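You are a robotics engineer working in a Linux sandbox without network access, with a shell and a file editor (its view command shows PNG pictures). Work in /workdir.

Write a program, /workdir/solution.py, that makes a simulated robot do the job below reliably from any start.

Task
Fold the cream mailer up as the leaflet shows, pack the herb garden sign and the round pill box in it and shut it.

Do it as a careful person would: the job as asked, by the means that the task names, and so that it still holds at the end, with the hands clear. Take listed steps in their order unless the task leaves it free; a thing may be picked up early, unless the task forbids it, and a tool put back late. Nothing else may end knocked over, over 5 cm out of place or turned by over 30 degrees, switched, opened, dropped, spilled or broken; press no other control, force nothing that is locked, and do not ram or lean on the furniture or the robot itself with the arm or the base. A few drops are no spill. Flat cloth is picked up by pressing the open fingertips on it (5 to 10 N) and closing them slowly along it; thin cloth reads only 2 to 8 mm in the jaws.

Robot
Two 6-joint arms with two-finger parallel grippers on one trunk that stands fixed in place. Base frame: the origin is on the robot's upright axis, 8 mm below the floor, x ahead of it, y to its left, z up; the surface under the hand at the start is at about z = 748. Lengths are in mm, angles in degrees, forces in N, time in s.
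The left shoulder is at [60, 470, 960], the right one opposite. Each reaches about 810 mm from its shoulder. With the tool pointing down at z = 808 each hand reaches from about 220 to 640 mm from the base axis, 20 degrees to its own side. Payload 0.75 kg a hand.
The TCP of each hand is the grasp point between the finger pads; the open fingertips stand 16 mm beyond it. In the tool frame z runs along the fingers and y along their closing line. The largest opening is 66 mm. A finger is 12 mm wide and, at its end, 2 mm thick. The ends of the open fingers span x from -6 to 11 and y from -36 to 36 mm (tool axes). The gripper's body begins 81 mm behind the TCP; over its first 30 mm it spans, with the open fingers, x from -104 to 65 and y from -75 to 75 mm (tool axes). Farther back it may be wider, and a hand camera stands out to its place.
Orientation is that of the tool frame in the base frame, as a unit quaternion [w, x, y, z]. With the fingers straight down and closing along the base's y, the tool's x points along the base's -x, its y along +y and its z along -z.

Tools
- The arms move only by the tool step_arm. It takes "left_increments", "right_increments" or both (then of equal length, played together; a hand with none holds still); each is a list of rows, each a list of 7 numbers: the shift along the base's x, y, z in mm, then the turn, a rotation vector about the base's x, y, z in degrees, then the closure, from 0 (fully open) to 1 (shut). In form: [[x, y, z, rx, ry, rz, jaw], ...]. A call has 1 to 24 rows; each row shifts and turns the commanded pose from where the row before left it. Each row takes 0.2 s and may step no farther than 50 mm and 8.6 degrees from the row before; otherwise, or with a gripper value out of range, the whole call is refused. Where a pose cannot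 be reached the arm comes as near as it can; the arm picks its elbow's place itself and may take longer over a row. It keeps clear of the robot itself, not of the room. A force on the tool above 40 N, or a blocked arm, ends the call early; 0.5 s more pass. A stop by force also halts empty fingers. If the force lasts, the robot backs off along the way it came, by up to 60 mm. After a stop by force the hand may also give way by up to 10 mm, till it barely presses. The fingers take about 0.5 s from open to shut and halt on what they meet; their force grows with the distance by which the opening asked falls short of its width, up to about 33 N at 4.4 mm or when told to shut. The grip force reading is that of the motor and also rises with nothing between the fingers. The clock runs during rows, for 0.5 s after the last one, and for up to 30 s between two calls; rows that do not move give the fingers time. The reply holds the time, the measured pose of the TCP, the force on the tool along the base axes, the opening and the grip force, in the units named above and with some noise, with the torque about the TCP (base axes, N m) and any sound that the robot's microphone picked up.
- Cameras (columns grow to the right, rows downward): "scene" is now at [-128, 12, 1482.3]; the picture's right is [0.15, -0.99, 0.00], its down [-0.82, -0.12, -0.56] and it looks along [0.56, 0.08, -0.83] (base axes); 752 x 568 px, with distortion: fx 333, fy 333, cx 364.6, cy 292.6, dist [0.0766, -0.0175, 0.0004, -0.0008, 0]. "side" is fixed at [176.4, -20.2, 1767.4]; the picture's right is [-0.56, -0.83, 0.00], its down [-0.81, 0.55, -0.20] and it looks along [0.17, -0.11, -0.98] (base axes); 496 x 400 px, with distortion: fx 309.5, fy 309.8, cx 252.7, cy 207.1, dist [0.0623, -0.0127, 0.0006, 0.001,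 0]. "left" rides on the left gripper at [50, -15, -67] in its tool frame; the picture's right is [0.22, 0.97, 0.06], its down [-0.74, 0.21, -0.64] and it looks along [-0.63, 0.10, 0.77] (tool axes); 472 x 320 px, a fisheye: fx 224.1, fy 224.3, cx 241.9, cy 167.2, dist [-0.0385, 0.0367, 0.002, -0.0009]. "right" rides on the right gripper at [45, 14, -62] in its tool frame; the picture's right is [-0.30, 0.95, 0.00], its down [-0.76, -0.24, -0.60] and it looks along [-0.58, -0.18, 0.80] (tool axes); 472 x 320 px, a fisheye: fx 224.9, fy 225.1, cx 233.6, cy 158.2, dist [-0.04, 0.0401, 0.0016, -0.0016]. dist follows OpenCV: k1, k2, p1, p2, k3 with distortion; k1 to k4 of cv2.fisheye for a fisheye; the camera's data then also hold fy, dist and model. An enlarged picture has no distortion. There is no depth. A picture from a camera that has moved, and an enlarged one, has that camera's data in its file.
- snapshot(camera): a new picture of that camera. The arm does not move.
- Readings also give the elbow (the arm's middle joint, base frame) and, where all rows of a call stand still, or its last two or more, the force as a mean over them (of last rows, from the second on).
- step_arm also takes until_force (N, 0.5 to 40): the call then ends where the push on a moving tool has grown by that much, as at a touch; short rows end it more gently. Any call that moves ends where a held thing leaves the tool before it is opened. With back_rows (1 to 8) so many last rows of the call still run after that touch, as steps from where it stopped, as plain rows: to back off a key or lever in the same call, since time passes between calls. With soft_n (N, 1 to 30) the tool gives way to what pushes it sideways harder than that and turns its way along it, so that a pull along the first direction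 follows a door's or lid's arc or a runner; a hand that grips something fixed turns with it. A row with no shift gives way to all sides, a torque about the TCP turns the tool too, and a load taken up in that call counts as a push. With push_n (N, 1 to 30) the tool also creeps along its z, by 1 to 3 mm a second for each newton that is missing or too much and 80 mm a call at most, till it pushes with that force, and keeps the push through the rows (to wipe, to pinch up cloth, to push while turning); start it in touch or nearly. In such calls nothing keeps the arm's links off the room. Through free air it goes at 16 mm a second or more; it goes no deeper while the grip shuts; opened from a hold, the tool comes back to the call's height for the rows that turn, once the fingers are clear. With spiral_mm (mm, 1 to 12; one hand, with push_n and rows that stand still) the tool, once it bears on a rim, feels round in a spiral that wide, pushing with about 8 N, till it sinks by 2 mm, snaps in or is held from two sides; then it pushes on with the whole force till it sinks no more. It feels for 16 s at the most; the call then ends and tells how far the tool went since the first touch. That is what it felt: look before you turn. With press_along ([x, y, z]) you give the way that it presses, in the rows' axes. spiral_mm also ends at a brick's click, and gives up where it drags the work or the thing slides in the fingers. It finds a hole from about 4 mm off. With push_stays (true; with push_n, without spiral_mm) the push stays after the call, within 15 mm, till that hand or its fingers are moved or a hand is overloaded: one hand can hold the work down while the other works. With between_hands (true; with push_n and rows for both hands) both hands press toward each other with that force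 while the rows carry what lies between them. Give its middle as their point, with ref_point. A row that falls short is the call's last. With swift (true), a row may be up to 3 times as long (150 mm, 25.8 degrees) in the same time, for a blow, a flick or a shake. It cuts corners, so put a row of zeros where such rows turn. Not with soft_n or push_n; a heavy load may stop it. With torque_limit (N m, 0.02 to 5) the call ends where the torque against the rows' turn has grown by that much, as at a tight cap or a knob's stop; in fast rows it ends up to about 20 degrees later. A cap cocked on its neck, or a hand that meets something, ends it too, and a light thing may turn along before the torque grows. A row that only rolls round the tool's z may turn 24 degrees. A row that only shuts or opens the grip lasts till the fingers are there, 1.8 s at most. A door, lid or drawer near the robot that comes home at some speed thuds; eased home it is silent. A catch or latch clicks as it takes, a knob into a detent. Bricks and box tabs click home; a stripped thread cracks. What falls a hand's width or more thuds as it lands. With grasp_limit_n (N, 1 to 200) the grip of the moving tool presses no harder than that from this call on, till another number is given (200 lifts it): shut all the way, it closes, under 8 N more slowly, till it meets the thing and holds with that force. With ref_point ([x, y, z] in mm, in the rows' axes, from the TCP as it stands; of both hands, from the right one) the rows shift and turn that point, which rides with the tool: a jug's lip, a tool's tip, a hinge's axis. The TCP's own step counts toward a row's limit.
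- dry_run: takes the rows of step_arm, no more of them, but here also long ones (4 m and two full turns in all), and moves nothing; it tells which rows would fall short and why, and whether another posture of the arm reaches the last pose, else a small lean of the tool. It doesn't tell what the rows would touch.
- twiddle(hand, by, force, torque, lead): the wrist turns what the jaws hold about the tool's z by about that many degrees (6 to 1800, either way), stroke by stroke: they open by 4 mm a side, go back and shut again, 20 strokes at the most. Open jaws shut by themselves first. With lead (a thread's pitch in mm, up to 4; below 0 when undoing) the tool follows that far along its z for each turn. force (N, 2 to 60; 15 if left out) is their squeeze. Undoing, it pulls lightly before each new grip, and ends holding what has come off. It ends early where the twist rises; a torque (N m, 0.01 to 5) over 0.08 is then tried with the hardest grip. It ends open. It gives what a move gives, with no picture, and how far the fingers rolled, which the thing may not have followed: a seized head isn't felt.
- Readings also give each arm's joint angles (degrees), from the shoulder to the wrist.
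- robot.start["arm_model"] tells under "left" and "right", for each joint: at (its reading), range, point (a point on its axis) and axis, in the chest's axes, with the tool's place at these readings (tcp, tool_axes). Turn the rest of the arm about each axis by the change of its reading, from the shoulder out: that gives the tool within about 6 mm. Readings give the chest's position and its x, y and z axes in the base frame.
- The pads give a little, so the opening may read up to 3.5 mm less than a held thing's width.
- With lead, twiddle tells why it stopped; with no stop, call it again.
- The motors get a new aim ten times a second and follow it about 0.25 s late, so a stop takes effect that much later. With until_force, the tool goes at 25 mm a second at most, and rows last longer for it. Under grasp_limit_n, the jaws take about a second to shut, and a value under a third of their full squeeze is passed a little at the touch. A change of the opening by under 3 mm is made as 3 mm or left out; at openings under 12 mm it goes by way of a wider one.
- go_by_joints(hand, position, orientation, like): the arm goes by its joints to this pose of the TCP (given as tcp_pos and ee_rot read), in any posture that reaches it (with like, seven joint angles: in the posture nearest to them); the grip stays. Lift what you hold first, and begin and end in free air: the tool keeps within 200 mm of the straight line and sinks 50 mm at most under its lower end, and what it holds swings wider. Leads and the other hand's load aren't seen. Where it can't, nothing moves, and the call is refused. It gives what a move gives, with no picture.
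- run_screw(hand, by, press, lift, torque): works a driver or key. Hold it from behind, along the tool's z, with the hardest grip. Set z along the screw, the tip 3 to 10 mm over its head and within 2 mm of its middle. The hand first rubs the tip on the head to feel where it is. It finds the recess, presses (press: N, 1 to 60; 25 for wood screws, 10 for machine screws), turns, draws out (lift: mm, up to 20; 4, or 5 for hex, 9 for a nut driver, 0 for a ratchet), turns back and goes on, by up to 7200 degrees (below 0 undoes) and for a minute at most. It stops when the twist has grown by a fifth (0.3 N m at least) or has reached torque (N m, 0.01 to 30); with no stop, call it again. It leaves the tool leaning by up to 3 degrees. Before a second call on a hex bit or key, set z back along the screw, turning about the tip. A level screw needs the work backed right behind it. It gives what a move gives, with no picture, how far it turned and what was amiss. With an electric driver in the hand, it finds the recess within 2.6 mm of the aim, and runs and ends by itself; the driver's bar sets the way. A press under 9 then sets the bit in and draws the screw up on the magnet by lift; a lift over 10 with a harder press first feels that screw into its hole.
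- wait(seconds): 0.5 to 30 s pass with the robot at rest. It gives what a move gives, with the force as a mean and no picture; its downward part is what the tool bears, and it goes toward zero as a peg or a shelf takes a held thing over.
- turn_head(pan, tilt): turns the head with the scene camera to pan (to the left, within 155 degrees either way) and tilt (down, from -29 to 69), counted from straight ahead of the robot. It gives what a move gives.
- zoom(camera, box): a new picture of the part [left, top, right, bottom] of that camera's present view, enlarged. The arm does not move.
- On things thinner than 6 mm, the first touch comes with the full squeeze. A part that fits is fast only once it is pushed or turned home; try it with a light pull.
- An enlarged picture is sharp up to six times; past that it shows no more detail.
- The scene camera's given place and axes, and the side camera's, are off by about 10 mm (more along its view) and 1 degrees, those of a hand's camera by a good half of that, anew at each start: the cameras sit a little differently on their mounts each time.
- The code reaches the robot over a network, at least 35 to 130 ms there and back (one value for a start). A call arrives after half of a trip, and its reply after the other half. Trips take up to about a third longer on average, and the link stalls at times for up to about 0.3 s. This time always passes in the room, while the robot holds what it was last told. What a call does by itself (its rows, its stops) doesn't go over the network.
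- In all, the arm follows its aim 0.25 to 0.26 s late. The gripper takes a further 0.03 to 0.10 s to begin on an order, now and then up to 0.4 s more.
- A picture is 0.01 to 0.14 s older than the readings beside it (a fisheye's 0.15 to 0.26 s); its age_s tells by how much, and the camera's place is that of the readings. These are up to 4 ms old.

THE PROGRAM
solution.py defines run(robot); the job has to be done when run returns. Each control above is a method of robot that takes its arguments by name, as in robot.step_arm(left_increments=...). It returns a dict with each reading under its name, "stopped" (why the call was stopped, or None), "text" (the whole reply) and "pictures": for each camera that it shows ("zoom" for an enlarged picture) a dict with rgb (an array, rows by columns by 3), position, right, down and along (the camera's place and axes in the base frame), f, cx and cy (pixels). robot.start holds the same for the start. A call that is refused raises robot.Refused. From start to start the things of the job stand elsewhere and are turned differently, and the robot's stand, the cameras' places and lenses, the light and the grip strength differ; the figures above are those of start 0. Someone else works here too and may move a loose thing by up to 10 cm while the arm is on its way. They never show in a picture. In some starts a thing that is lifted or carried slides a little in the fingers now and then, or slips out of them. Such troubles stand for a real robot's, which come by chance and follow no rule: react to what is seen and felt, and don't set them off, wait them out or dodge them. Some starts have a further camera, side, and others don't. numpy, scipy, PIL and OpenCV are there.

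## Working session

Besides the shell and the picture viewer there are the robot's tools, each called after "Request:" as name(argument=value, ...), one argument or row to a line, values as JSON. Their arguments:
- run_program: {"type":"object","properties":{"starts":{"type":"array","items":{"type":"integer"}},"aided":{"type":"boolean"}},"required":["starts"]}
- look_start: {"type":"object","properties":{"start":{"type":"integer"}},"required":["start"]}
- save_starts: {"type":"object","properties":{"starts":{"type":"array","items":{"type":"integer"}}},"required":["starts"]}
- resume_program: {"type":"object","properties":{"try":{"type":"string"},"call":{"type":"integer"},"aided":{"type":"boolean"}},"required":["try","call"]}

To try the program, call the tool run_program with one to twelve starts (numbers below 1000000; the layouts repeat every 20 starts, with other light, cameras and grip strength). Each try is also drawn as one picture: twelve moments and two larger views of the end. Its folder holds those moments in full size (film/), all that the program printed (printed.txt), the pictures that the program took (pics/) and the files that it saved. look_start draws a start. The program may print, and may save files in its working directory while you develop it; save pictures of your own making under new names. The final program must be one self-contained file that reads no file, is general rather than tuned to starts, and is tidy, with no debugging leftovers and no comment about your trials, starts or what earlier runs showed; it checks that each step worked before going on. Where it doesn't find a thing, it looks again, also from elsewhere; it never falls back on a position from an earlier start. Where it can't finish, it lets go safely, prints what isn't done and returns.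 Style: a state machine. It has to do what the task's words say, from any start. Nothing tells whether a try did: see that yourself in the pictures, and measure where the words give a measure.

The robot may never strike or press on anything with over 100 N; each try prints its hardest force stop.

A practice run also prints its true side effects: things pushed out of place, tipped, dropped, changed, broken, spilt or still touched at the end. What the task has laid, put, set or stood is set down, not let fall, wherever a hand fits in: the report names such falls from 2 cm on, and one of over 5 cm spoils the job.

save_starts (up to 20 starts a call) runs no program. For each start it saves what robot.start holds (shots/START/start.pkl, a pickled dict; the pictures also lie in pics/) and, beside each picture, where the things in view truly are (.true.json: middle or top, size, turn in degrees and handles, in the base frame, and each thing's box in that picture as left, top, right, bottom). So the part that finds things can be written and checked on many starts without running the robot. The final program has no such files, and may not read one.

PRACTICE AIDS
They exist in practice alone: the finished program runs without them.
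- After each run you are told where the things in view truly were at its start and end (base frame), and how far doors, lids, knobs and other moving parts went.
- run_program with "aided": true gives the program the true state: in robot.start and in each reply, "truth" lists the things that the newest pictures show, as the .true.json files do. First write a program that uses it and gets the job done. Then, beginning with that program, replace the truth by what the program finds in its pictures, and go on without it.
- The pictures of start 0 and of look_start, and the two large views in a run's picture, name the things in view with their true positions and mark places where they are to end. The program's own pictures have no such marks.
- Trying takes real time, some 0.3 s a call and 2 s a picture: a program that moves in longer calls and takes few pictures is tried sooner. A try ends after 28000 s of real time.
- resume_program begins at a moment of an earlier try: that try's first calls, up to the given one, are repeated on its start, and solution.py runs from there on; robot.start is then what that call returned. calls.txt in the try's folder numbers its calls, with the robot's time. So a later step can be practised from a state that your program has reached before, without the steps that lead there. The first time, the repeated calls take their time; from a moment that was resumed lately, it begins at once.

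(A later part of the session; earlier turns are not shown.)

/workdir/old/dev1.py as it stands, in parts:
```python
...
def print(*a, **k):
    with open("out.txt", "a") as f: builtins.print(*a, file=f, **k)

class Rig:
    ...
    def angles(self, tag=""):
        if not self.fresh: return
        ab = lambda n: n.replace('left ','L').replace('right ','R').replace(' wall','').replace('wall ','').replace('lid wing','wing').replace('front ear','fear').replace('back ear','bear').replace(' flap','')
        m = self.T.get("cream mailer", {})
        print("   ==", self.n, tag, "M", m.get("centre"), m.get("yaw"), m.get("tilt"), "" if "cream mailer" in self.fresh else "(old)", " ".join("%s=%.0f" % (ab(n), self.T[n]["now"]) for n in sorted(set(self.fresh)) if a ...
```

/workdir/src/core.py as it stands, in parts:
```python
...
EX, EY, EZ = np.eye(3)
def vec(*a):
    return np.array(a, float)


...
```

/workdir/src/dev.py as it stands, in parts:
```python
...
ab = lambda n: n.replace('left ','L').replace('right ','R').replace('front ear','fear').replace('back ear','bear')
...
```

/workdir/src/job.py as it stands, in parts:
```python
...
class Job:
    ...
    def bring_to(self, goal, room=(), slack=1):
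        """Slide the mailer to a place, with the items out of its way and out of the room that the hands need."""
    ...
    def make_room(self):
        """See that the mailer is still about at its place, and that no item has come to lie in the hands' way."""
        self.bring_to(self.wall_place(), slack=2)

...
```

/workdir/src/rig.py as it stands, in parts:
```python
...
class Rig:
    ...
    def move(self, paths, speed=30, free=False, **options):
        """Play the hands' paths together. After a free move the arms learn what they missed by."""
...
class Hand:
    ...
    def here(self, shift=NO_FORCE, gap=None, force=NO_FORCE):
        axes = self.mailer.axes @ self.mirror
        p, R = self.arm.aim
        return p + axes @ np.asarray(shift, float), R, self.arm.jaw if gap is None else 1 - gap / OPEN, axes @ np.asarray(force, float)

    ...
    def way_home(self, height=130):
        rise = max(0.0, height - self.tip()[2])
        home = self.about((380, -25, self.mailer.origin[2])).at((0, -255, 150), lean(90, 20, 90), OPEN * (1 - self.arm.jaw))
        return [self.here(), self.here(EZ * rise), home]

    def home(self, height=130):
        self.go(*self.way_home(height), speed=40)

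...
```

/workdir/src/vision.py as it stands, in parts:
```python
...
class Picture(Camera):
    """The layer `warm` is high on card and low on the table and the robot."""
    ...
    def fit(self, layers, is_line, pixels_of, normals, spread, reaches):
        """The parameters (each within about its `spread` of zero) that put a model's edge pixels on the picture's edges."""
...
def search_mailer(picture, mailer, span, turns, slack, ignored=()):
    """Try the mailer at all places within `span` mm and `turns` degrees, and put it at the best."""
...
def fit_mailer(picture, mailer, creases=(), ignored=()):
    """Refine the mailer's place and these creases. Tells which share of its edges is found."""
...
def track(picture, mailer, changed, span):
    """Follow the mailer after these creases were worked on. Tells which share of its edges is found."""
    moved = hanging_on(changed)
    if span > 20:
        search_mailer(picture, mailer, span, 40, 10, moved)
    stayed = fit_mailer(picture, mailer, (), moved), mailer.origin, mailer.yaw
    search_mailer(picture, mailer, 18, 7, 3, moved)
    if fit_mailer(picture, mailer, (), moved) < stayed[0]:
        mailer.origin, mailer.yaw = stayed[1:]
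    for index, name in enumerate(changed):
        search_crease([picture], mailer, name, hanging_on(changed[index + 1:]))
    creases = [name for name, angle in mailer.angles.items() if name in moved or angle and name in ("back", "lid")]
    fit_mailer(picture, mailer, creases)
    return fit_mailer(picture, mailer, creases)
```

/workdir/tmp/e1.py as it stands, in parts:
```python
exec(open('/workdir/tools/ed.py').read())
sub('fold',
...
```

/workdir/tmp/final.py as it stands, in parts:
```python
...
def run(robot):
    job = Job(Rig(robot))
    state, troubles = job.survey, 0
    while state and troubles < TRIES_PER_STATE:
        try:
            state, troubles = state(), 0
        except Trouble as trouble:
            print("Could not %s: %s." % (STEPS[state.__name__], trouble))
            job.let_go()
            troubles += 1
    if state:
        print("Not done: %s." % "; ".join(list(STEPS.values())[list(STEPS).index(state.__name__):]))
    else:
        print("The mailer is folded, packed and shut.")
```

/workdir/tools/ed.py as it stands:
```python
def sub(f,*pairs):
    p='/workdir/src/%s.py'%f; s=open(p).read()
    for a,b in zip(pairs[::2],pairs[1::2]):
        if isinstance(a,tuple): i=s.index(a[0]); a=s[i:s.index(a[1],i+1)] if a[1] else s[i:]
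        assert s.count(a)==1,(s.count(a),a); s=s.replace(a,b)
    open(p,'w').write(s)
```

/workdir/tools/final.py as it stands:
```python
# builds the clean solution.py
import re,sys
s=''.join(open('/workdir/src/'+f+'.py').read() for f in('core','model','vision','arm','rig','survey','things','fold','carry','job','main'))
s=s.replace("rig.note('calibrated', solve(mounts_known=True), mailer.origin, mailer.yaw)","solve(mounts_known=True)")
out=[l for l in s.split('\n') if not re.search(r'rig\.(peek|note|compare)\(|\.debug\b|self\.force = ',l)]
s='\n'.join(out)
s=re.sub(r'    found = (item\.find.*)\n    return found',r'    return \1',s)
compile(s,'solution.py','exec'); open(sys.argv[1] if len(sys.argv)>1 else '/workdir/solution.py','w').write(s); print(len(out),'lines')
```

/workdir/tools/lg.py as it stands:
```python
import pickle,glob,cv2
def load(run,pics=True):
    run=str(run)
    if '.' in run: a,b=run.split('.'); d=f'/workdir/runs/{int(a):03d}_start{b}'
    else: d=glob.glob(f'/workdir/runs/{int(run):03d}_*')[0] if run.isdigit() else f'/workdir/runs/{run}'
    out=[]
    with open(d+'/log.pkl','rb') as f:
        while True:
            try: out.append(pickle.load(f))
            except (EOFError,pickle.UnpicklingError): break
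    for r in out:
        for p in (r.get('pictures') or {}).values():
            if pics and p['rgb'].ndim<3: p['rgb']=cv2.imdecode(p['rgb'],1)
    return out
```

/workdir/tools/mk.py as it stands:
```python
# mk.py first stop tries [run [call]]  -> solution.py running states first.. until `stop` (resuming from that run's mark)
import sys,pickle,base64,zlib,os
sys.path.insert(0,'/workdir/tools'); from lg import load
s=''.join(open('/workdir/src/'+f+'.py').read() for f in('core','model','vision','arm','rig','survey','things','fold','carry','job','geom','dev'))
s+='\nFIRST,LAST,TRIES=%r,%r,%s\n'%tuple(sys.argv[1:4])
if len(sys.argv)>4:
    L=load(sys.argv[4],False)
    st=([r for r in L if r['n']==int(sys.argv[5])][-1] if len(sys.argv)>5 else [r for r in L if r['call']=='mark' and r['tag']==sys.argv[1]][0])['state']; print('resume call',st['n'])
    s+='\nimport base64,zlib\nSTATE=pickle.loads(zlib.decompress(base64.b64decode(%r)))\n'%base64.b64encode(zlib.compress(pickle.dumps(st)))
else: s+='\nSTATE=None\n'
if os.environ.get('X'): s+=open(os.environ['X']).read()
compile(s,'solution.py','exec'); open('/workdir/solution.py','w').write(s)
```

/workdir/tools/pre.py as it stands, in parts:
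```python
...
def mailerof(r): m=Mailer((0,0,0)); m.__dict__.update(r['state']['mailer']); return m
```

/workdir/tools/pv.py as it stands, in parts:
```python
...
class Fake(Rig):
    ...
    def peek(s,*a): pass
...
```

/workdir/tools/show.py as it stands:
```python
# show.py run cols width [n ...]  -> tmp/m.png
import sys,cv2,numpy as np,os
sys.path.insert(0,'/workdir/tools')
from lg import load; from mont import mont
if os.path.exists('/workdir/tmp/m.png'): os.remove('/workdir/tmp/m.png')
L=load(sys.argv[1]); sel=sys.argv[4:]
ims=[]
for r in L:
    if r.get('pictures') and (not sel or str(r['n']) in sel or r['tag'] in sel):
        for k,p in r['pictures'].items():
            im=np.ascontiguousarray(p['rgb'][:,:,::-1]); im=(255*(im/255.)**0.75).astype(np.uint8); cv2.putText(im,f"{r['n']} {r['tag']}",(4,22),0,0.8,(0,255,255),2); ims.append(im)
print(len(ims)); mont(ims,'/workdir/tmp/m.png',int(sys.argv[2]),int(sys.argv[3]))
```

Request:
resume_program(
  try="runs/081_start4",
  call=73,
  aided=true,
)

```text
start 4: the program ran to its end; ended at 158 s after 60 calls; force stops 0; side effects: none; picture: runs/082_start4/film.png
truly, at the start (base frame, mm): cream mailer middle [295.0, -36.0, 746.0], turned -76.0 degrees; herb garden sign middle [317.0, -338.0, 753.0], turned -151.0 degrees; cream mailer inside top [299.0, -35.0, 748.0], turned -76.0 degrees; round pill box middle [447.0, 217.0, 753.0], turned 14.0 degrees; cream mailer right inner wall middle [339.0, -217.0, 746.0], turned to 0.0 degrees (shut 90.0, open 0.0); cream mailer right wall top middle [331.0, -184.0, 746.0], turned to 0.0 degrees (shut 90.0, open 0.0); cream mailer right outer wall middle [323.0, -152.0, 746.0], turned to -0.0 degrees (shut 90.0, open 0.0); cream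 mailer left back ear middle [350.0, 89.0, 746.0], turned to 0.0 degrees (shut 90.0, open 0.0); cream mailer right back ear middle [402.0, -122.0, 746.0], turned to 0.0 degrees (shut 90.0, open 0.0); cream mailer left outer wall middle [267.0, 80.0, 746.0], turned to -0.0 degrees (shut 90.0, open 0.0); cream mailer left wall top middle [259.0, 113.0, 746.0], turned to 0.0 degrees (shut 90.0, open 0.0); cream mailer left lid wing middle [434.0, 100.0, 746.0], turned to 0.0 degrees (shut 90.0, open 0.0); cream mailer left inner wall middle [251.0, 145.0, 746.0], turned to 0.0 degrees (shut 90.0, open 0.0); cream mailer right front ear middle [240.0, -161.0, 746.0], turned to -0.0 degrees (shut 90.0, open 0.0); cream mailer back wall middle [377.0, -16.0, 746.0], turned to -0.0 degrees (shut 90.0, open 0.0); cream mailer right lid wing middle [482.0, -93.0, 746.0], turned to 0.0 degrees (shut 90.0, open 0.0)
truly, at the end (base frame, mm): cream mailer middle [301.0, 149.0, 751.0], turned -98.0 degrees; herb garden sign middle [289.0, -396.0, 753.0], turned -151.0 degrees; cream mailer inside top [305.0, 149.0, 752.0], turned -98.0 degrees; round pill box middle [500.0, 246.0, 753.0], turned 12.0 degrees; cream mailer left back ear middle [397.0, 246.0, 756.0], turned to -1.0 degrees (shut 90.0, open 0.0); cream mailer left outer wall middle [316.0, 267.0, 754.0], turned to 0.3 degrees (shut 90.0, open 0.0); cream mailer left wall top middle [321.0, 301.0, 755.0], turned to 1.1 degrees (shut 90.0, open 0.0); cream mailer left lid wing middle [480.0, 225.0, 762.0], turned to 1.4 degrees (shut 90.0, open 0.0); cream mailer back wall middle [385.0, 138.0, 754.0], turned to 1.3 degrees (shut 90.0, open 0.0); cream mailer left inner wall middle [325.0, 334.0, 757.0], turned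 to 1.2 degrees (shut 90.0, open 0.0); cream mailer lid middle [466.0, 127.0, 759.0], turned to 1.3 degrees (shut 90.0, open 0.0); cream mailer left front ear middle [233.0, 268.0, 752.0], turned to 0.4 degrees (shut 90.0, open 0.0); cream mailer front wall middle [217.0, 160.0, 749.0], turned to 0.9 degrees (shut 90.0, open 0.0); cream mailer tuck flap middle [545.0, 116.0, 765.0], turned to -0.3 degrees (shut 90.0, open 0.0); cream mailer right back ear middle [369.0, 30.0, 751.0], turned to 0.0 degrees (shut 90.0, open 0.0); cream mailer right lid wing middle [454.0, 28.0, 757.0], turned to 1.4 degrees (shut 90.0, open 0.0)
truly, parts that move: cream mailer right inner wall turns from 90 (shut) to 0 (open) degrees: 0 at the start, 0 to 0 on the way, 0 at the end; cream mailer right wall top turns from 90 (shut) to 0 (open) degrees: 0 at the start, 0 to 0.1 on the way, 0.1 at the end; cream mailer right outer wall turns from 90 (shut) to 0 (open) degrees: -0 at the start, -0 to -0 on the way, -0 at the end; cream mailer left back ear turns from 90 (shut) to 0 (open) degrees: 0 at the start, -1.3 to 0 on the way, -1 at the end; cream mailer right back ear turns from 90 (shut) to 0 (open) degrees: 0 at the start, 0 to 0 on the way, 0 at the end; cream mailer left outer wall turns from 90 (shut) to 0 (open) degrees: -0 at the start, -1.1 to 0.3 on the way, 0.3 at the end; cream mailer left wall top turns from 90 (shut) to 0 (open) degrees: 0 at the start, 0 to 1.1 on the way, 1.1 at the end; cream mailer left lid wing turns from 90 (shut) to 0 (open) degrees: 0 at the start, 0 to 1.4 on the way, 1.4 at the end
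```

```bash
cd /workdir && cat runs/082_start4/out.txt | cut -c1-200 | head -20; cat tools/pre.py; python3 tools/show.py 82.4 3 500 74 75 76
```

```text
# 73 t=0 back_wall
   look 74 0.04 [349.7 -19.4] -16 off [-92.  140.5] 5.0 TILT 25 back=58/-0
   look 75 0.14 [336.4 141.2] -19 off [-34.5 -11.8] 7.6 TILT 25 back=49/-0
   look 76 0.20 [338.8 148.6] -19 off [-34.3 -19.6] 7.6 TILT 25 back=43/-0
TROUBLE the mailer is not seen well
   == 77 trouble off [-87.1 143.3] 4.0 TILT 25 
# 85 t=108 back_wall
   look 86 0.07 [349.7  -2.6] -4 off [-60.3 147.4] -3.6 TILT 2 back=61/1
   look 87 0.14 [339.5 145.5] 0 off [-38.5   3.5] -8.1 TILT 2 back=20/1
   look 88 0.16 [339.6 155.1] 0 off [-38.6  -6. ] -8.1 TILT 2 back=21/1
TROUBLE the mailer is not seen well
   == 89 trouble off [-88.2 151.3] 7.0 TILT 2 
# 97 t=121 back_wall
   look 98 0.06 [346.4 -16.7] -6 off [-62.5 160.1] -2.0 TILT 2 back=51/1
   look 99 0.13 [339.4 144.4] 0 off [-38.4   4.7] -8.2 TILT 2 back=19/1
   look 100 0.15 [339.7 154.9] 0 off [-38.7  -5.9] -8.1 TILT 2 back=20/1
TROUBLE the mailer is not seen well
   == 101 trouble off [-88.2 151.3] 7.0 TILT 2 
# 109 t=134 back_wall
   look 110 0.05 [349.2 -10.9] -5 off [-60.8 155.5] -3.4 TILT 2 back=61/1
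import sys; sys.path[:0]=['/workdir/tools']
for _f in('core','model','vision','arm','rig','survey','things','fold','carry','job','geom','dev'): exec(open(f'/workdir/src/{_f}.py').read())
from lg import load; from mont import mont
import pickle
np.set_printoptions(precision=2,suppress=True,linewidth=200)
import json,glob,time
def start_truth(s):
    T={}
    for f in sorted(glob.glob(f'/workdir/shots/{s}/pics/*.true.json')):
        j=json.load(open(f))
        for t in (j['things'] if 'things' in j else list(j.values())[0]): T[t['name']]=t
    return T
def draw(pic,m,text=''):
    im=np.ascontiguousarray(pic.rgb[:,:,::-1]); e=seen_edges(m.angles,m.to_own(pic.p))
    for (u,v),c in zip(pic.project(m.to_room(e.points)),e.is_cut):
        if abs(u)<9999 and abs(v)<9999: cv2.circle(im,(int(u*16),int(v*16)),20,(255,255,0) if c else (0,0,255),-1,cv2.LINE_AA,4)
    cv2.putText(im,text,(4,22),0,0.7,(0,255,255),2); return im
def armof(r,h): A=Arm.__new__(Arm); A.__dict__.update(r['state'][h]); return A
def mailerof(r): m=Mailer((0,0,0)); m.__dict__.update(r['state']['mailer']); return m
3
```

View /workdir/tmp/m.png

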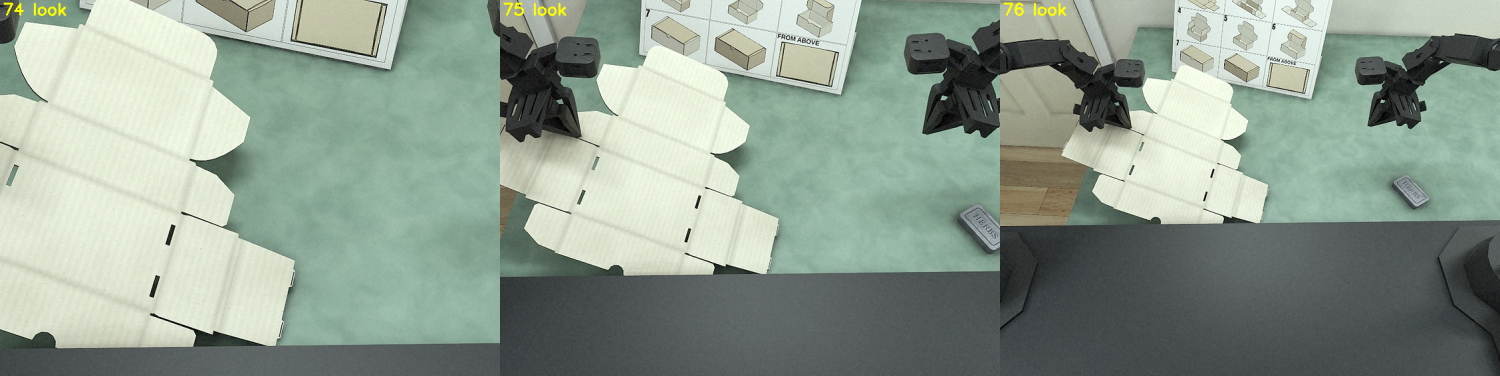

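```bash
cd /workdir && grep -n "def hanging_on" -A8 src/model.py && cat > tmp/e2.py <<'EOF'
exec(open('/workdir/tools/ed.py').read())
sub('vision',
('''    if span > 20:
        search_mailer(picture, mailer, span, 40, 10, moved)''', '    for index, name in enumerate(changed):'),
'''
    def search(*tries):
        """Keep the best fit of these searches, each given by its span, turns, slack and the panels left out."""
        place, fits = (mailer.origin, mailer.yaw), []
        for limits in tries:
            mailer.origin, mailer.yaw = place
            search_mailer(picture, mailer, *limits)
            fits.append((fit_mailer(picture, mailer, (), moved), mailer.origin, mailer.yaw))
        _, mailer.origin, mailer.yaw = max(fits, key=lambda fit: fit[0])

    if span > 20:
        search((span, 40, 10, moved), *[(span, 40, 10, ())] * bool(moved))
    search((0, 0, 3, moved), (18, 7, 3, moved))
''')
EOF
python3 tmp/e2.py && cat > tmp/t90.py <<'EOF'
exec(open('/workdir/tools/pre.py').read())
L=load('82.4')
for n in (87,88,99,100):
    r=[r for r in L if r['n']==n and r['call']=='zoom'][0]
    m=mailerof(r); m.angles=dict(m.angles); pic=Picture(r['pictures']['zoom']); sc=r['state']['job']['eyes']['scene']; pic.p,pic.R=sc['p'],sc['R']
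    t=time.time(); sh=track(pic,m,('back',),140 if n%2 else 280); print(n,sh,m.origin,m.yaw,m.angles['back'],time.time()-t)
EOF
python3 tmp/t90.py
```

```text
60:def hanging_on(creases):
61-    """The panels that move with these creases."""
62-    moved = set(creases)
63-    for name, (parent, *_) in PANELS.items():
64-        if parent in moved:
65-            moved.add(name)
66-    return moved
67-
68-
87 0.13793103448275862 [339.47 145.56 743.63] 0.048915757730689846 19.509886071160796 0.7692222595214844
88 0.6 [310.22 149.89 743.63] -8.030017099890788 4.562950177700714 2.319864511489868
99 0.1172069825436409 [339.44 144.34 743.63] 0.22299207074396488 19.146001335949567 0.6829016208648682
100 0.6027027027027027 [310.19 149.83 743.63] -8.01471158394389 4.498324932366041 2.3349454402923584
```

```bash
cd /workdir && cat > tmp/t91.py <<'EOF'
exec(open('/workdir/tools/pre.py').read())
import re
for run in ('80.213','80.219','81.135'):
    L=load(run); d=glob.glob('runs/0%s_start%s'%tuple(run.split('.')))[0]
    looks={int(l.split()[1]):l for l in open(d+'/out.txt') if l.strip().startswith('look')}
    worst=[]
    for i,r in enumerate(L):
        if r['call']=='zoom' and r['tag']=='look':
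            l=looks[r['n']]
            ch=[n for n in mailerof(r).angles if re.search(r' '+ab(n)+'=',l)]
            m=mailerof(r); m.angles=dict(m.angles); pic=Picture(r['pictures']['zoom']); sc=r['state']['job']['eyes']['scene']; pic.p,pic.R=sc['p'],sc['R']
            sh=track(pic,m,tuple(ch),20); m2=mailerof(L[i+1])
            worst.append((round(float(np.linalg.norm(m.origin-m2.origin)),1),r['n'],round(sh,2),l.split()[2]))
    print(run,len(worst),sorted(worst)[-4:])
EOF
python3 tmp/t91.py; python3 tools/mk.py back_wall ears 5 81.4 73
```

```text
80.213 62 [(0.3, 230, np.float64(0.48), '0.50'), (0.4, 120, np.float64(0.6), '0.61'), (0.6, 455, np.float64(0.57), '0.50'), (4.6, 159, np.float64(0.38), '0.38')]
80.219 62 [(0.2, 257, np.float64(0.6), '0.61'), (0.2, 311, np.float64(0.54), '0.53'), (0.2, 328, np.float64(0.47), '0.48'), (0.4, 262, np.float64(0.5), '0.53')]
81.135 40 [(0.1, 278, np.float64(0.58), '0.58'), (0.4, 92, np.float64(0.47), '0.50'), (2.3, 212, np.float64(0.4), '0.40'), (6.0, 148, np.float64(0.34), '0.35')]
resume call 73
```

Request:
resume_program(
  try="runs/081_start4",
  call=73,
  aided=true,
)

```text
start 4: the program ran to its end; ended at 356 s after 175 calls; force stops 0; side effects: none; picture: runs/083_start4/film.png
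truly, at the start (base frame, mm): cream mailer middle [295.0, -36.0, 746.0], turned -76.0 degrees; herb garden sign middle [317.0, -338.0, 753.0], turned -151.0 degrees; cream mailer inside top [299.0, -35.0, 748.0], turned -76.0 degrees; round pill box middle [447.0, 217.0, 753.0], turned 14.0 degrees; cream mailer right inner wall middle [339.0, -217.0, 746.0], turned to 0.0 degrees (shut 90.0, open 0.0); cream mailer right wall top middle [331.0, -184.0, 746.0], turned to 0.0 degrees (shut 90.0, open 0.0); cream mailer right outer wall middle [323.0, -152.0, 746.0], turned to -0.0 degrees (shut 90.0, open 0.0); cream mailer left back ear middle [350.0, 89.0, 746.0], turned to 0.0 degrees (shut 90.0, open 0.0); cream mailer right back ear middle [402.0, -122.0, 746.0], turned to 0.0 degrees (shut 90.0, open 0.0); cream mailer left outer wall middle [267.0, 80.0, 746.0], turned to -0.0 degrees (shut 90.0, open 0.0); cream mailer left wall top middle [259.0, 113.0, 746.0], turned to 0.0 degrees (shut 90.0, open 0.0); cream mailer left lid wing middle [434.0, 100.0, 746.0], turned to 0.0 degrees (shut 90.0, open 0.0); cream mailer left inner wall middle [251.0, 145.0, 746.0], turned to 0.0 degrees (shut 90.0, open 0.0); cream mailer right front ear middle [240.0, -161.0, 746.0], turned to -0.0 degrees (shut 90.0, open 0.0); cream mailer back wall middle [377.0, -16.0, 746.0], turned to -0.0 degrees (shut 90.0, open 0.0); cream mailer right lid wing middle [482.0, -93.0, 746.0], turned to 0.0 degrees (shut 90.0, open 0.0)
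truly, at the end (base frame, mm): cream mailer middle [395.0, -25.0, 746.0], turned -89.0 degrees; herb garden sign middle [289.0, -396.0, 753.0], turned -151.0 degrees; cream mailer inside top [399.0, -25.0, 748.0], turned -89.0 degrees; round pill box middle [518.0, 206.0, 753.0], turned 13.0 degrees; cream mailer right inner wall middle [399.0, -211.0, 747.0], turned to 0.4 degrees (shut 90.0, open 0.0); cream mailer left inner wall middle [391.0, 161.0, 746.0], turned to 0.2 degrees (shut 90.0, open 0.0); cream mailer left lid wing middle [470.0, 76.0, 857.0], turned to 0.3 degrees (shut 90.0, open 0.0); cream mailer right lid wing middle [474.0, -123.0, 857.0], turned to 1.3 degrees (shut 90.0, open 0.0); cream mailer right wall top middle [399.0, -178.0, 746.0], turned to 0.5 degrees (shut 90.0, open 0.0); cream mailer left wall top middle [392.0, 127.0, 746.0], turned to -0.2 degrees (shut 90.0, open 0.0); cream mailer right front ear middle [335.0, -135.0, 774.0], turned to -1.1 degrees (shut 90.0, open 0.0); cream mailer left front ear middle [331.0, 82.0, 774.0], turned to -1.1 degrees (shut 90.0, open 0.0); cream mailer right outer wall middle [398.0, -144.0, 746.0], turned to 0.0 degrees (shut 90.0, open 0.0); cream mailer left outer wall middle [392.0, 94.0, 746.0], turned to 0.0 degrees (shut 90.0, open 0.0); cream mailer left back ear middle [457.0, 85.0, 774.0], turned to -5.4 degrees (shut 90.0, open 0.0); cream mailer right back ear middle [462.0, -132.0, 773.0], turned to -5.4 degrees (shut 90.0, open 0.0)
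truly, parts that move: cream mailer right inner wall turns from 90 (shut) to 0 (open) degrees: 0 at the start, 0 to 0.4 on the way, 0.4 at the end; cream mailer right wall top turns from 90 (shut) to 0 (open) degrees: 0 at the start, 0 to 0.5 on the way, 0.5 at the end; cream mailer right outer wall turns from 90 (shut) to 0 (open) degrees: -0 at the start, -0 to 0.9 on the way, 0 at the end; cream mailer left back ear turns from 90 (shut) to 0 (open) degrees: 0 at the start, -13.9 to 0 on the way, -5.4 at the end; cream mailer right back ear turns from 90 (shut) to 0 (open) degrees: 0 at the start, -13.8 to 1.2 on the way, -5.4 at the end; cream mailer left outer wall turns from 90 (shut) to 0 (open) degrees: -0 at the start, -2.2 to 2.9 on the way, 0 at the end; cream mailer left wall top turns from 90 (shut) to 0 (open) degrees: 0 at the start, -0.3 to 1.3 on the way, -0.2 at the end; cream mailer left lid wing turns from 90 (shut) to 0 (open) degrees: 0 at the start, 0 to 1 on the way, 0.3 at the end
```

```bash
cd /workdir && head -32 runs/083_start4/out.txt | cut -c1-160; cat > tmp/x9.py <<'EOF'

def _t(self):
    first, second = self.hands
    self.mailer.origin, self.mailer.yaw = vec(355,-20,self.mailer.origin[2]), -15
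    self.rig.peek('before')
    self.rig.move({first.name: first.way_home(60), second.name: [second.here(force=-EZ * 12)]}, 40)
    self.rig.peek('first off')
    second.home(60)
    self.rig.peek('second off')
    return None
_t.__name__='test'
Job.test=_t
EOF
X=tmp/x9.py python3 tools/mk.py test end 1 81.4 72
```

```text
# 73 t=0 back_wall
   look 74 0.05 [348.3 -19. ] -17 off [-93.8 138.4] 6.3 TILT 25 back=47/-0
   look 75 0.15 [336.5 141.4] -19 off [-34.5 -12. ] 7.6 TILT 25 back=49/-0
   look 76 0.19 [339.  149.2] -19 off [-34.4 -20.3] 7.6 TILT 25 back=43/-0
TROUBLE the mailer is not seen well
   == 77 trouble off [-87.1 143.3] 4.0 TILT 25 
# 85 t=110 back_wall
   look 86 0.05 [346.3 -16.2] -6 off [-63.7 160.6] -1.2 TILT 2 back=47/2
   look 87 0.10 [338.  137.9] 2 off [-38.6  13.4] -9.0 TILT 2 back=21/2
   look 88 0.58 [308.6 150.3] -7 off [-9.5 -1.6] 0.5 TILT 2 back=4/2
    . 97 round pill box False 0.73 [252.2 404.4 743.6] -0.0 0.99
    . 104 round pill box False 0.6 [293.4 408.1 743.6] 0.0 1.01
    . 111 round pill box False 0.64 [503.6 247.2 743.6] 0.0 1.0
   look 113 0.43 [307.8 149.9] -7 off [-8.8 -1. ] 0.5 TILT 2 
    117 l miss [13.4 19.6  0.1] F [-2.   6.2 10.8] w 0.0
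   == 119 first off off [-6.7 21. ] -1.0 back=0
   look 124 0.54 [351.    1.1] -16 off [-5.1 -0.5] 0.2 
    127 l miss [ 4.2 12.9  0.1] F [3.8 1.5 6.2] w 0.0
   == 129 first off off [-3.8 10.4] -2.0 
   look 134 0.60 [351.7  -9.8] -17 off [-5.7 -0.8] -0.2 
   look 135 0.69 [351.7  -9.7] -17 off [-5.7 -1. ] -0.2 back=0
   look 138 0.62 [351.6 -10. ] -17 off [-5.7 -0.6] -0.3 back=0
   == 143 lift off [-5.7 -0.6] -0.3 back=7 Rwing=5 lid=6
   == 145 lift off [-5.7 -0.6] -0.3 back=14 Rwing=8 lid=14
   == 147 lift off [-5.7 -0.6] -0.3 back=21 lid=23
    148 r miss [-25.8  13.   -9.3] F [ 3.6  3.5 -0.4] w 65.8
   == 149 lift off [-5.7 -0.6] -0.3 back=3 Rwing=-0 lid=7
   look 152 0.55 [351.6 -10. ] -17 off [-5.7 -0.7] -0.3 back=6/3
   == 157 lift off [-5.7 -0.7] -0.3 back=7 Rwing=4 lid=14
    158 r miss [-10.2   6.1  -6.2] F [ 6.8 -2.  -0.7] w 66.0
   == 159 lift off [-5.7 -0.7] -0.3 back=15 Rwing=8 lid=22
    160 r miss [-15.6   8.6  -9.2] F [ 7.2  1.8 -2.1] w 66.0
resume call 72
```

Request:
resume_program(
  try="runs/081_start4",
  call=72,
  aided=true,
)

```text
start 4: the program ran to its end; ended at 99 s after 5 calls; force stops 0; side effects: none; picture: runs/084_start4/film.png
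truly, at the start (base frame, mm): cream mailer middle [295.0, -36.0, 746.0], turned -76.0 degrees; herb garden sign middle [317.0, -338.0, 753.0], turned -151.0 degrees; cream mailer inside top [299.0, -35.0, 748.0], turned -76.0 degrees; round pill box middle [447.0, 217.0, 753.0], turned 14.0 degrees; cream mailer right inner wall middle [339.0, -217.0, 746.0], turned to 0.0 degrees (shut 90.0, open 0.0); cream mailer right wall top middle [331.0, -184.0, 746.0], turned to 0.0 degrees (shut 90.0, open 0.0); cream mailer right outer wall middle [323.0, -152.0, 746.0], turned to -0.0 degrees (shut 90.0, open 0.0); cream mailer left back ear middle [350.0, 89.0, 746.0], turned to 0.0 degrees (shut 90.0, open 0.0); cream mailer right back ear middle [402.0, -122.0, 746.0], turned to 0.0 degrees (shut 90.0, open 0.0); cream mailer left outer wall middle [267.0, 80.0, 746.0], turned to -0.0 degrees (shut 90.0, open 0.0); cream mailer left wall top middle [259.0, 113.0, 746.0], turned to 0.0 degrees (shut 90.0, open 0.0); cream mailer left lid wing middle [434.0, 100.0, 746.0], turned to 0.0 degrees (shut 90.0, open 0.0); cream mailer left inner wall middle [251.0, 145.0, 746.0], turned to 0.0 degrees (shut 90.0, open 0.0); cream mailer right front ear middle [240.0, -161.0, 746.0], turned to -0.0 degrees (shut 90.0, open 0.0); cream mailer back wall middle [377.0, -16.0, 746.0], turned to -0.0 degrees (shut 90.0, open 0.0); cream mailer right lid wing middle [482.0, -93.0, 746.0], turned to 0.0 degrees (shut 90.0, open 0.0)
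truly, at the end (base frame, mm): cream mailer middle [328.0, -16.0, 746.0], turned -100.0 degrees; herb garden sign middle [289.0, -396.0, 753.0], turned -151.0 degrees; cream mailer inside top [332.0, -17.0, 748.0], turned -100.0 degrees; round pill box middle [499.0, 246.0, 753.0], turned 14.0 degrees; cream mailer left inner wall middle [359.0, 167.0, 746.0], turned to -0.0 degrees (shut 90.0, open 0.0); cream mailer left wall top middle [353.0, 134.0, 746.0], turned to 0.1 degrees (shut 90.0, open 0.0); cream mailer right inner wall middle [297.0, -200.0, 746.0], turned to 0.0 degrees (shut 90.0, open 0.0); cream mailer left outer wall middle [348.0, 101.0, 746.0], turned to 0.0 degrees (shut 90.0, open 0.0); cream mailer right wall top middle [303.0, -167.0, 746.0], turned to 0.1 degrees (shut 90.0, open 0.0); cream mailer right back ear middle [392.0, -137.0, 747.0], turned to 1.4 degrees (shut 90.0, open 0.0); cream mailer left back ear middle [428.0, 77.0, 747.0], turned to 1.2 degrees (shut 90.0, open 0.0); cream mailer right outer wall middle [308.0, -134.0, 746.0], turned to -0.0 degrees (shut 90.0, open 0.0); cream mailer left front ear middle [264.0, 105.0, 746.0], turned to 0.0 degrees (shut 90.0, open 0.0); cream mailer right lid wing middle [477.0, -142.0, 747.0], turned to 1.2 degrees (shut 90.0, open 0.0); cream mailer left lid wing middle [510.0, 54.0, 746.0], turned to 0.0 degrees (shut 90.0, open 0.0); cream mailer right front ear middle [228.0, -110.0, 747.0], turned to 1.4 degrees (shut 90.0, open 0.0)
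truly, parts that move: cream mailer right inner wall turns from 90 (shut) to 0 (open) degrees: 0 at the start, 0 to 0 on the way, 0 at the end; cream mailer right wall top turns from 90 (shut) to 0 (open) degrees: 0 at the start, 0 to 0.1 on the way, 0.1 at the end; cream mailer right outer wall turns from 90 (shut) to 0 (open) degrees: -0 at the start, -0 to -0 on the way, -0 at the end; cream mailer left back ear turns from 90 (shut) to 0 (open) degrees: 0 at the start, 0 to 1.2 on the way, 1.2 at the end; cream mailer right back ear turns from 90 (shut) to 0 (open) degrees: 0 at the start, 0 to 1.4 on the way, 1.4 at the end; cream mailer left outer wall turns from 90 (shut) to 0 (open) degrees: -0 at the start, -0.1 to -0 on the way, 0 at the end; cream mailer left wall top turns from 90 (shut) to 0 (open) degrees: 0 at the start, 0 to 0.1 on the way, 0.1 at the end; cream mailer left lid wing turns from 90 (shut) to 0 (open) degrees: 0 at the start, 0 to 0 on the way, 0 at the end
```

```bash
cd /workdir && cat runs/084_start4/out.txt | cut -c1-200; python3 tools/show.py 84.4 3 500 before "first off" "second off"
```

```text
# 72 t=0 test
   == 73 before off [-26.1  -2.9] 5.0 
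   == 75 first off off [-27.1  -3.1] 5.0 
   == 77 second off off [-27.1  -3.1] 5.0 
# 77 t=99 done
3
```

View /workdir/tmp/m.png

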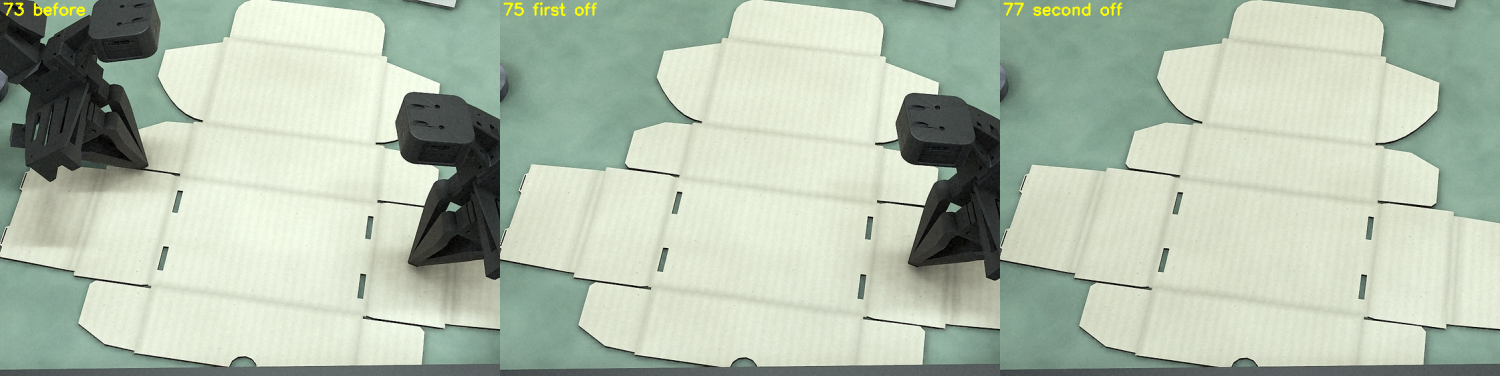

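```bash
cd /workdir; cat > tmp/x9.py <<'EOF'

def _t(self):
    self.bring_to((425,-75,14))
    self.rig.peek('moved')
    self.make_room()
    self.rig.peek('back')
    return self.left_side
_t.__name__='test'
Job.test=_t
EOF
grep "^#" runs/080_start213/out.txt; n=$(grep "left_side" runs/080_start213/out.txt | head -1 | awk '{print $2}'); X=tmp/x9.py python3 tools/mk.py test pack 2 80.213 $n
```

```text
# 0 t=0 survey
# 38 t=39 back_wall
# 120 t=180 front_wall
# 174 t=254 ears
# 216 t=318 right_side
# 276 t=409 left_side
# 336 t=499 pack
# 359 t=532 pack
# 399 t=599 flaps
# 445 t=691 shut
# 469 t=722 done
resume call 276
```

Request:
resume_program(
  try="runs/080_start213",
  call=276,
  aided=true,
)

```text
start 213: the program ran to its end; ended at 549 s after 88 calls; force stops 0; side effects: none; picture: runs/085_start213/film.png
truly, at the start (base frame, mm): cream mailer middle [275.0, 88.0, 733.0], turned -101.0 degrees; herb garden sign middle [244.0, -260.0, 739.0], turned -37.0 degrees; cream mailer inside top [278.0, 87.0, 735.0], turned -101.0 degrees; round pill box middle [378.0, 342.0, 740.0], turned 65.0 degrees; cream mailer left inner wall middle [309.0, 271.0, 733.0], turned to 0.0 degrees (shut 90.0, open 0.0); cream mailer left wall top middle [303.0, 238.0, 733.0], turned to 0.0 degrees (shut 90.0, open 0.0); cream mailer right wall top middle [246.0, -63.0, 733.0], turned to 0.0 degrees (shut 90.0, open 0.0); cream mailer right inner wall middle [240.0, -95.0, 733.0], turned to 0.0 degrees (shut 90.0, open 0.0); cream mailer right outer wall middle [253.0, -29.0, 733.0], turned to -0.0 degrees (shut 90.0, open 0.0); cream mailer left outer wall middle [296.0, 205.0, 733.0], turned to -0.0 degrees (shut 90.0, open 0.0); cream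 mailer left back ear middle [376.0, 179.0, 733.0], turned to 0.0 degrees (shut 90.0, open 0.0); cream mailer right back ear middle [336.0, -35.0, 733.0], turned to 0.0 degrees (shut 90.0, open 0.0); cream mailer right front ear middle [173.0, -4.0, 733.0], turned to -0.0 degrees (shut 90.0, open 0.0); cream mailer left lid wing middle [458.0, 154.0, 733.0], turned to 0.0 degrees (shut 90.0, open 0.0); cream mailer left front ear middle [213.0, 210.0, 733.0], turned to -0.0 degrees (shut 90.0, open 0.0); cream mailer right lid wing middle [421.0, -41.0, 733.0], turned to 0.0 degrees (shut 90.0, open 0.0)
truly, at the end (base frame, mm): cream mailer middle [393.0, -30.0, 733.0], turned -90.0 degrees; herb garden sign middle [297.0, -378.0, 739.0], turned -37.0 degrees; cream mailer inside top [397.0, -30.0, 735.0], turned -90.0 degrees; round pill box middle [378.0, 342.0, 740.0], turned 65.0 degrees; cream mailer right lid wing middle [447.0, -130.0, 847.0], turned to 0.8 degrees (shut 90.0, open 0.0); cream mailer left lid wing middle [448.0, 69.0, 847.0], turned to 0.0 degrees (shut 90.0, open 0.0); cream mailer right wall top middle [393.0, -116.0, 794.0], turned to 93.5 degrees (shut 90.0, open 0.0); cream mailer left wall top middle [393.0, 55.0, 794.0], turned to 93.3 degrees (shut 90.0, open 0.0); cream mailer right outer wall middle [393.0, -119.0, 764.0], turned to 89.6 degrees (shut 90.0, open 0.0); cream mailer right front ear middle [363.0, -116.0, 762.0], turned to 89.5 degrees (shut 90.0, open 0.0); cream mailer right inner wall middle [393.0, -112.0, 764.0], turned to 85.9 degrees (shut 90.0, open 0.0); cream mailer right back ear middle [424.0, -116.0, 762.0], turned to 89.5 degrees (shut 90.0, open 0.0); cream mailer left outer wall middle [393.0, 58.0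, 764.0], turned to 89.6 degrees (shut 90.0, open 0.0); cream mailer left front ear middle [363.0, 55.0, 762.0], turned to 89.5 degrees (shut 90.0, open 0.0); cream mailer left inner wall middle [393.0, 51.0, 764.0], turned to 86.0 degrees (shut 90.0, open 0.0); cream mailer left back ear middle [424.0, 55.0, 762.0], turned to 89.5 degrees (shut 90.0, open 0.0)
truly, parts that move: cream mailer left inner wall turns from 90 (shut) to 0 (open) degrees: 0 at the start, 0 to 107.9 on the way, 86 at the end; cream mailer left wall top turns from 90 (shut) to 0 (open) degrees: 0 at the start, -0.3 to 99 on the way, 93.3 at the end; cream mailer right wall top turns from 90 (shut) to 0 (open) degrees: 0 at the start, 0 to 98.3 on the way, 93.5 at the end; cream mailer right inner wall turns from 90 (shut) to 0 (open) degrees: 0 at the start, 0 to 109.6 on the way, 85.9 at the end; cream mailer right outer wall turns from 90 (shut) to 0 (open) degrees: -0 at the start, -0 to 94.5 on the way, 89.6 at the end; cream mailer left outer wall turns from 90 (shut) to 0 (open) degrees: -0 at the start, -5.8 to 90.4 on the way, 89.6 at the end; cream mailer left back ear turns from 90 (shut) to 0 (open) degrees: 0 at the start, -10.2 to 166 on the way, 89.5 at the end; cream mailer right back ear turns from 90 (shut) to 0 (open) degrees: 0 at the start, -10.1 to 166.7 on the way, 89.5 at the end
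```

```bash
cd /workdir && cat runs/085_start213/out.txt | cut -c1-180 | head -50
```

```text
# 276 t=0 test
   look 280 0.68 [407.9 -28.1] 2 off [-1.9  1.2] 0.3 
   look 289 0.73 [424.5 -76. ] 14 off [-1.2  1.3] 0.0 
   == 290 moved off [-1.2  1.3] 0.0 
   look 294 0.74 [424.4 -76. ] 14 off [-1.2  1.3] 0.0 
   look 303 0.69 [393.7 -31.3] -0 off [-1.7  0.3] 0.0 
   == 304 back off [-1.7  0.3] 0.0 
# 304 t=460 left_side
   look 308 0.70 [393.6 -31.3] -0 off [-1.6  0.3] 0.0 
   == 312 ridge off [-1.6  1.3] 0.0 Rtop=83 Rinner=96
   look 313 0.64 [393.8 -31. ] -0 off [-1.8  1. ] 0.0 Louter=0 Linner=2/0
   == 318 lift off [-1.8  1. ] 0.0 Linner=37 Ltop=17 Rtop=84 Rinner=95 Louter=11
   look 320 0.61 [393.8 -31. ] -0 off [-1.8  1. ] 0.0 Louter=1 Linner=23/16
    322 l miss [8.  6.2 2.2] F [-2.5  6.1  4. ] w 0.0
   == 323 under off [-0.8 -0. ] 0.0 Ltop=7 Louter=50 Lfear=86
   == 325 raise off [-0.8 -0. ] 0.0 Ltop=5 Louter=90 Lbear=90 Lfear=90
   look 327 0.56 [394.3 -31.7] -0 off [-1.3  0.7] 0.1 Louter=43 Linner=25/17
   == 331 clamp off [-1.3  0.7] 0.1 Linner=8 Louter=69 Lbear=87 Lfear=88
   == 333 crease off [-1.3  0.7] 0.1 Ltop=96 Louter=4 Lbear=85 Lfear=83
   look 336 0.45 [394.5 -31.5] -0 off [-1.5  0.5] 0.1 Louter=28 Ltop=44/48
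   look 337 0.51 [394.6 -31.6] -0 off [-1.7  0.6] 0.1 front=89 back=90
   == 340 raise off [-1.7  0.6] 0.1 Linner=24 Ltop=80 Louter=71 Lbear=87 Lfear=88
    . 342 upright 2.5 [ -7.9 -66.8  57.6]
   == 343 over off [-1.7  0.6] 0.1 Ltop=72 Louter=90 Lbear=90 Lfear=90
   == 345 low off [-1.7  0.6] 0.1 Linner=54 Ltop=99
   == 348 pinch off [-1.7  0.6] 0.1 TILT 1 Linner=108 Ltop=72
   !! 349 stroke_down ['heard: click, click']
    . 349 stroke 12 15.88 12.5 9.2
   == 350 press off [-1.7  1.6] 0.1 Linner=100 Ltop=80
    . 352 ['click', 'click']
   look 357 0.63 [395.  -31.3] -0 off [-2.   1.3] 0.3 
   == 361 seat off [-2.   1.3] 0.3 Linner=86 Ltop=94 Rtop=95 Rinner=86
    . 361 [-10.8 -70.6  64.2] [-10.7 -70.2  64.5] [-2.5  1.2 21.2] [-0.3  1.  19.1]
   == 363 seated off [-2.   1.3] 0.3 
# 364 t=549 pack
```

```bash
cd /workdir && cat > tmp/e3.py <<'EOF'
exec(open('/workdir/tools/ed.py').read())
sub('main', "        except Trouble as trouble:\n", "        except (Trouble, ValueError, cv2.error) as trouble:\n")
EOF
python3 tmp/e3.py; python3 tools/final.py; python3 tools/lint.py; wc solution.py; grep -n "peek\|note(\|debug\|truth" solution.py; cp solution.py old/final086.py; cp -r src old/src086
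```

```text
1937 lines
unused def run
undefined set()
longest line 144
 1935 10976 89821 solution.py
```

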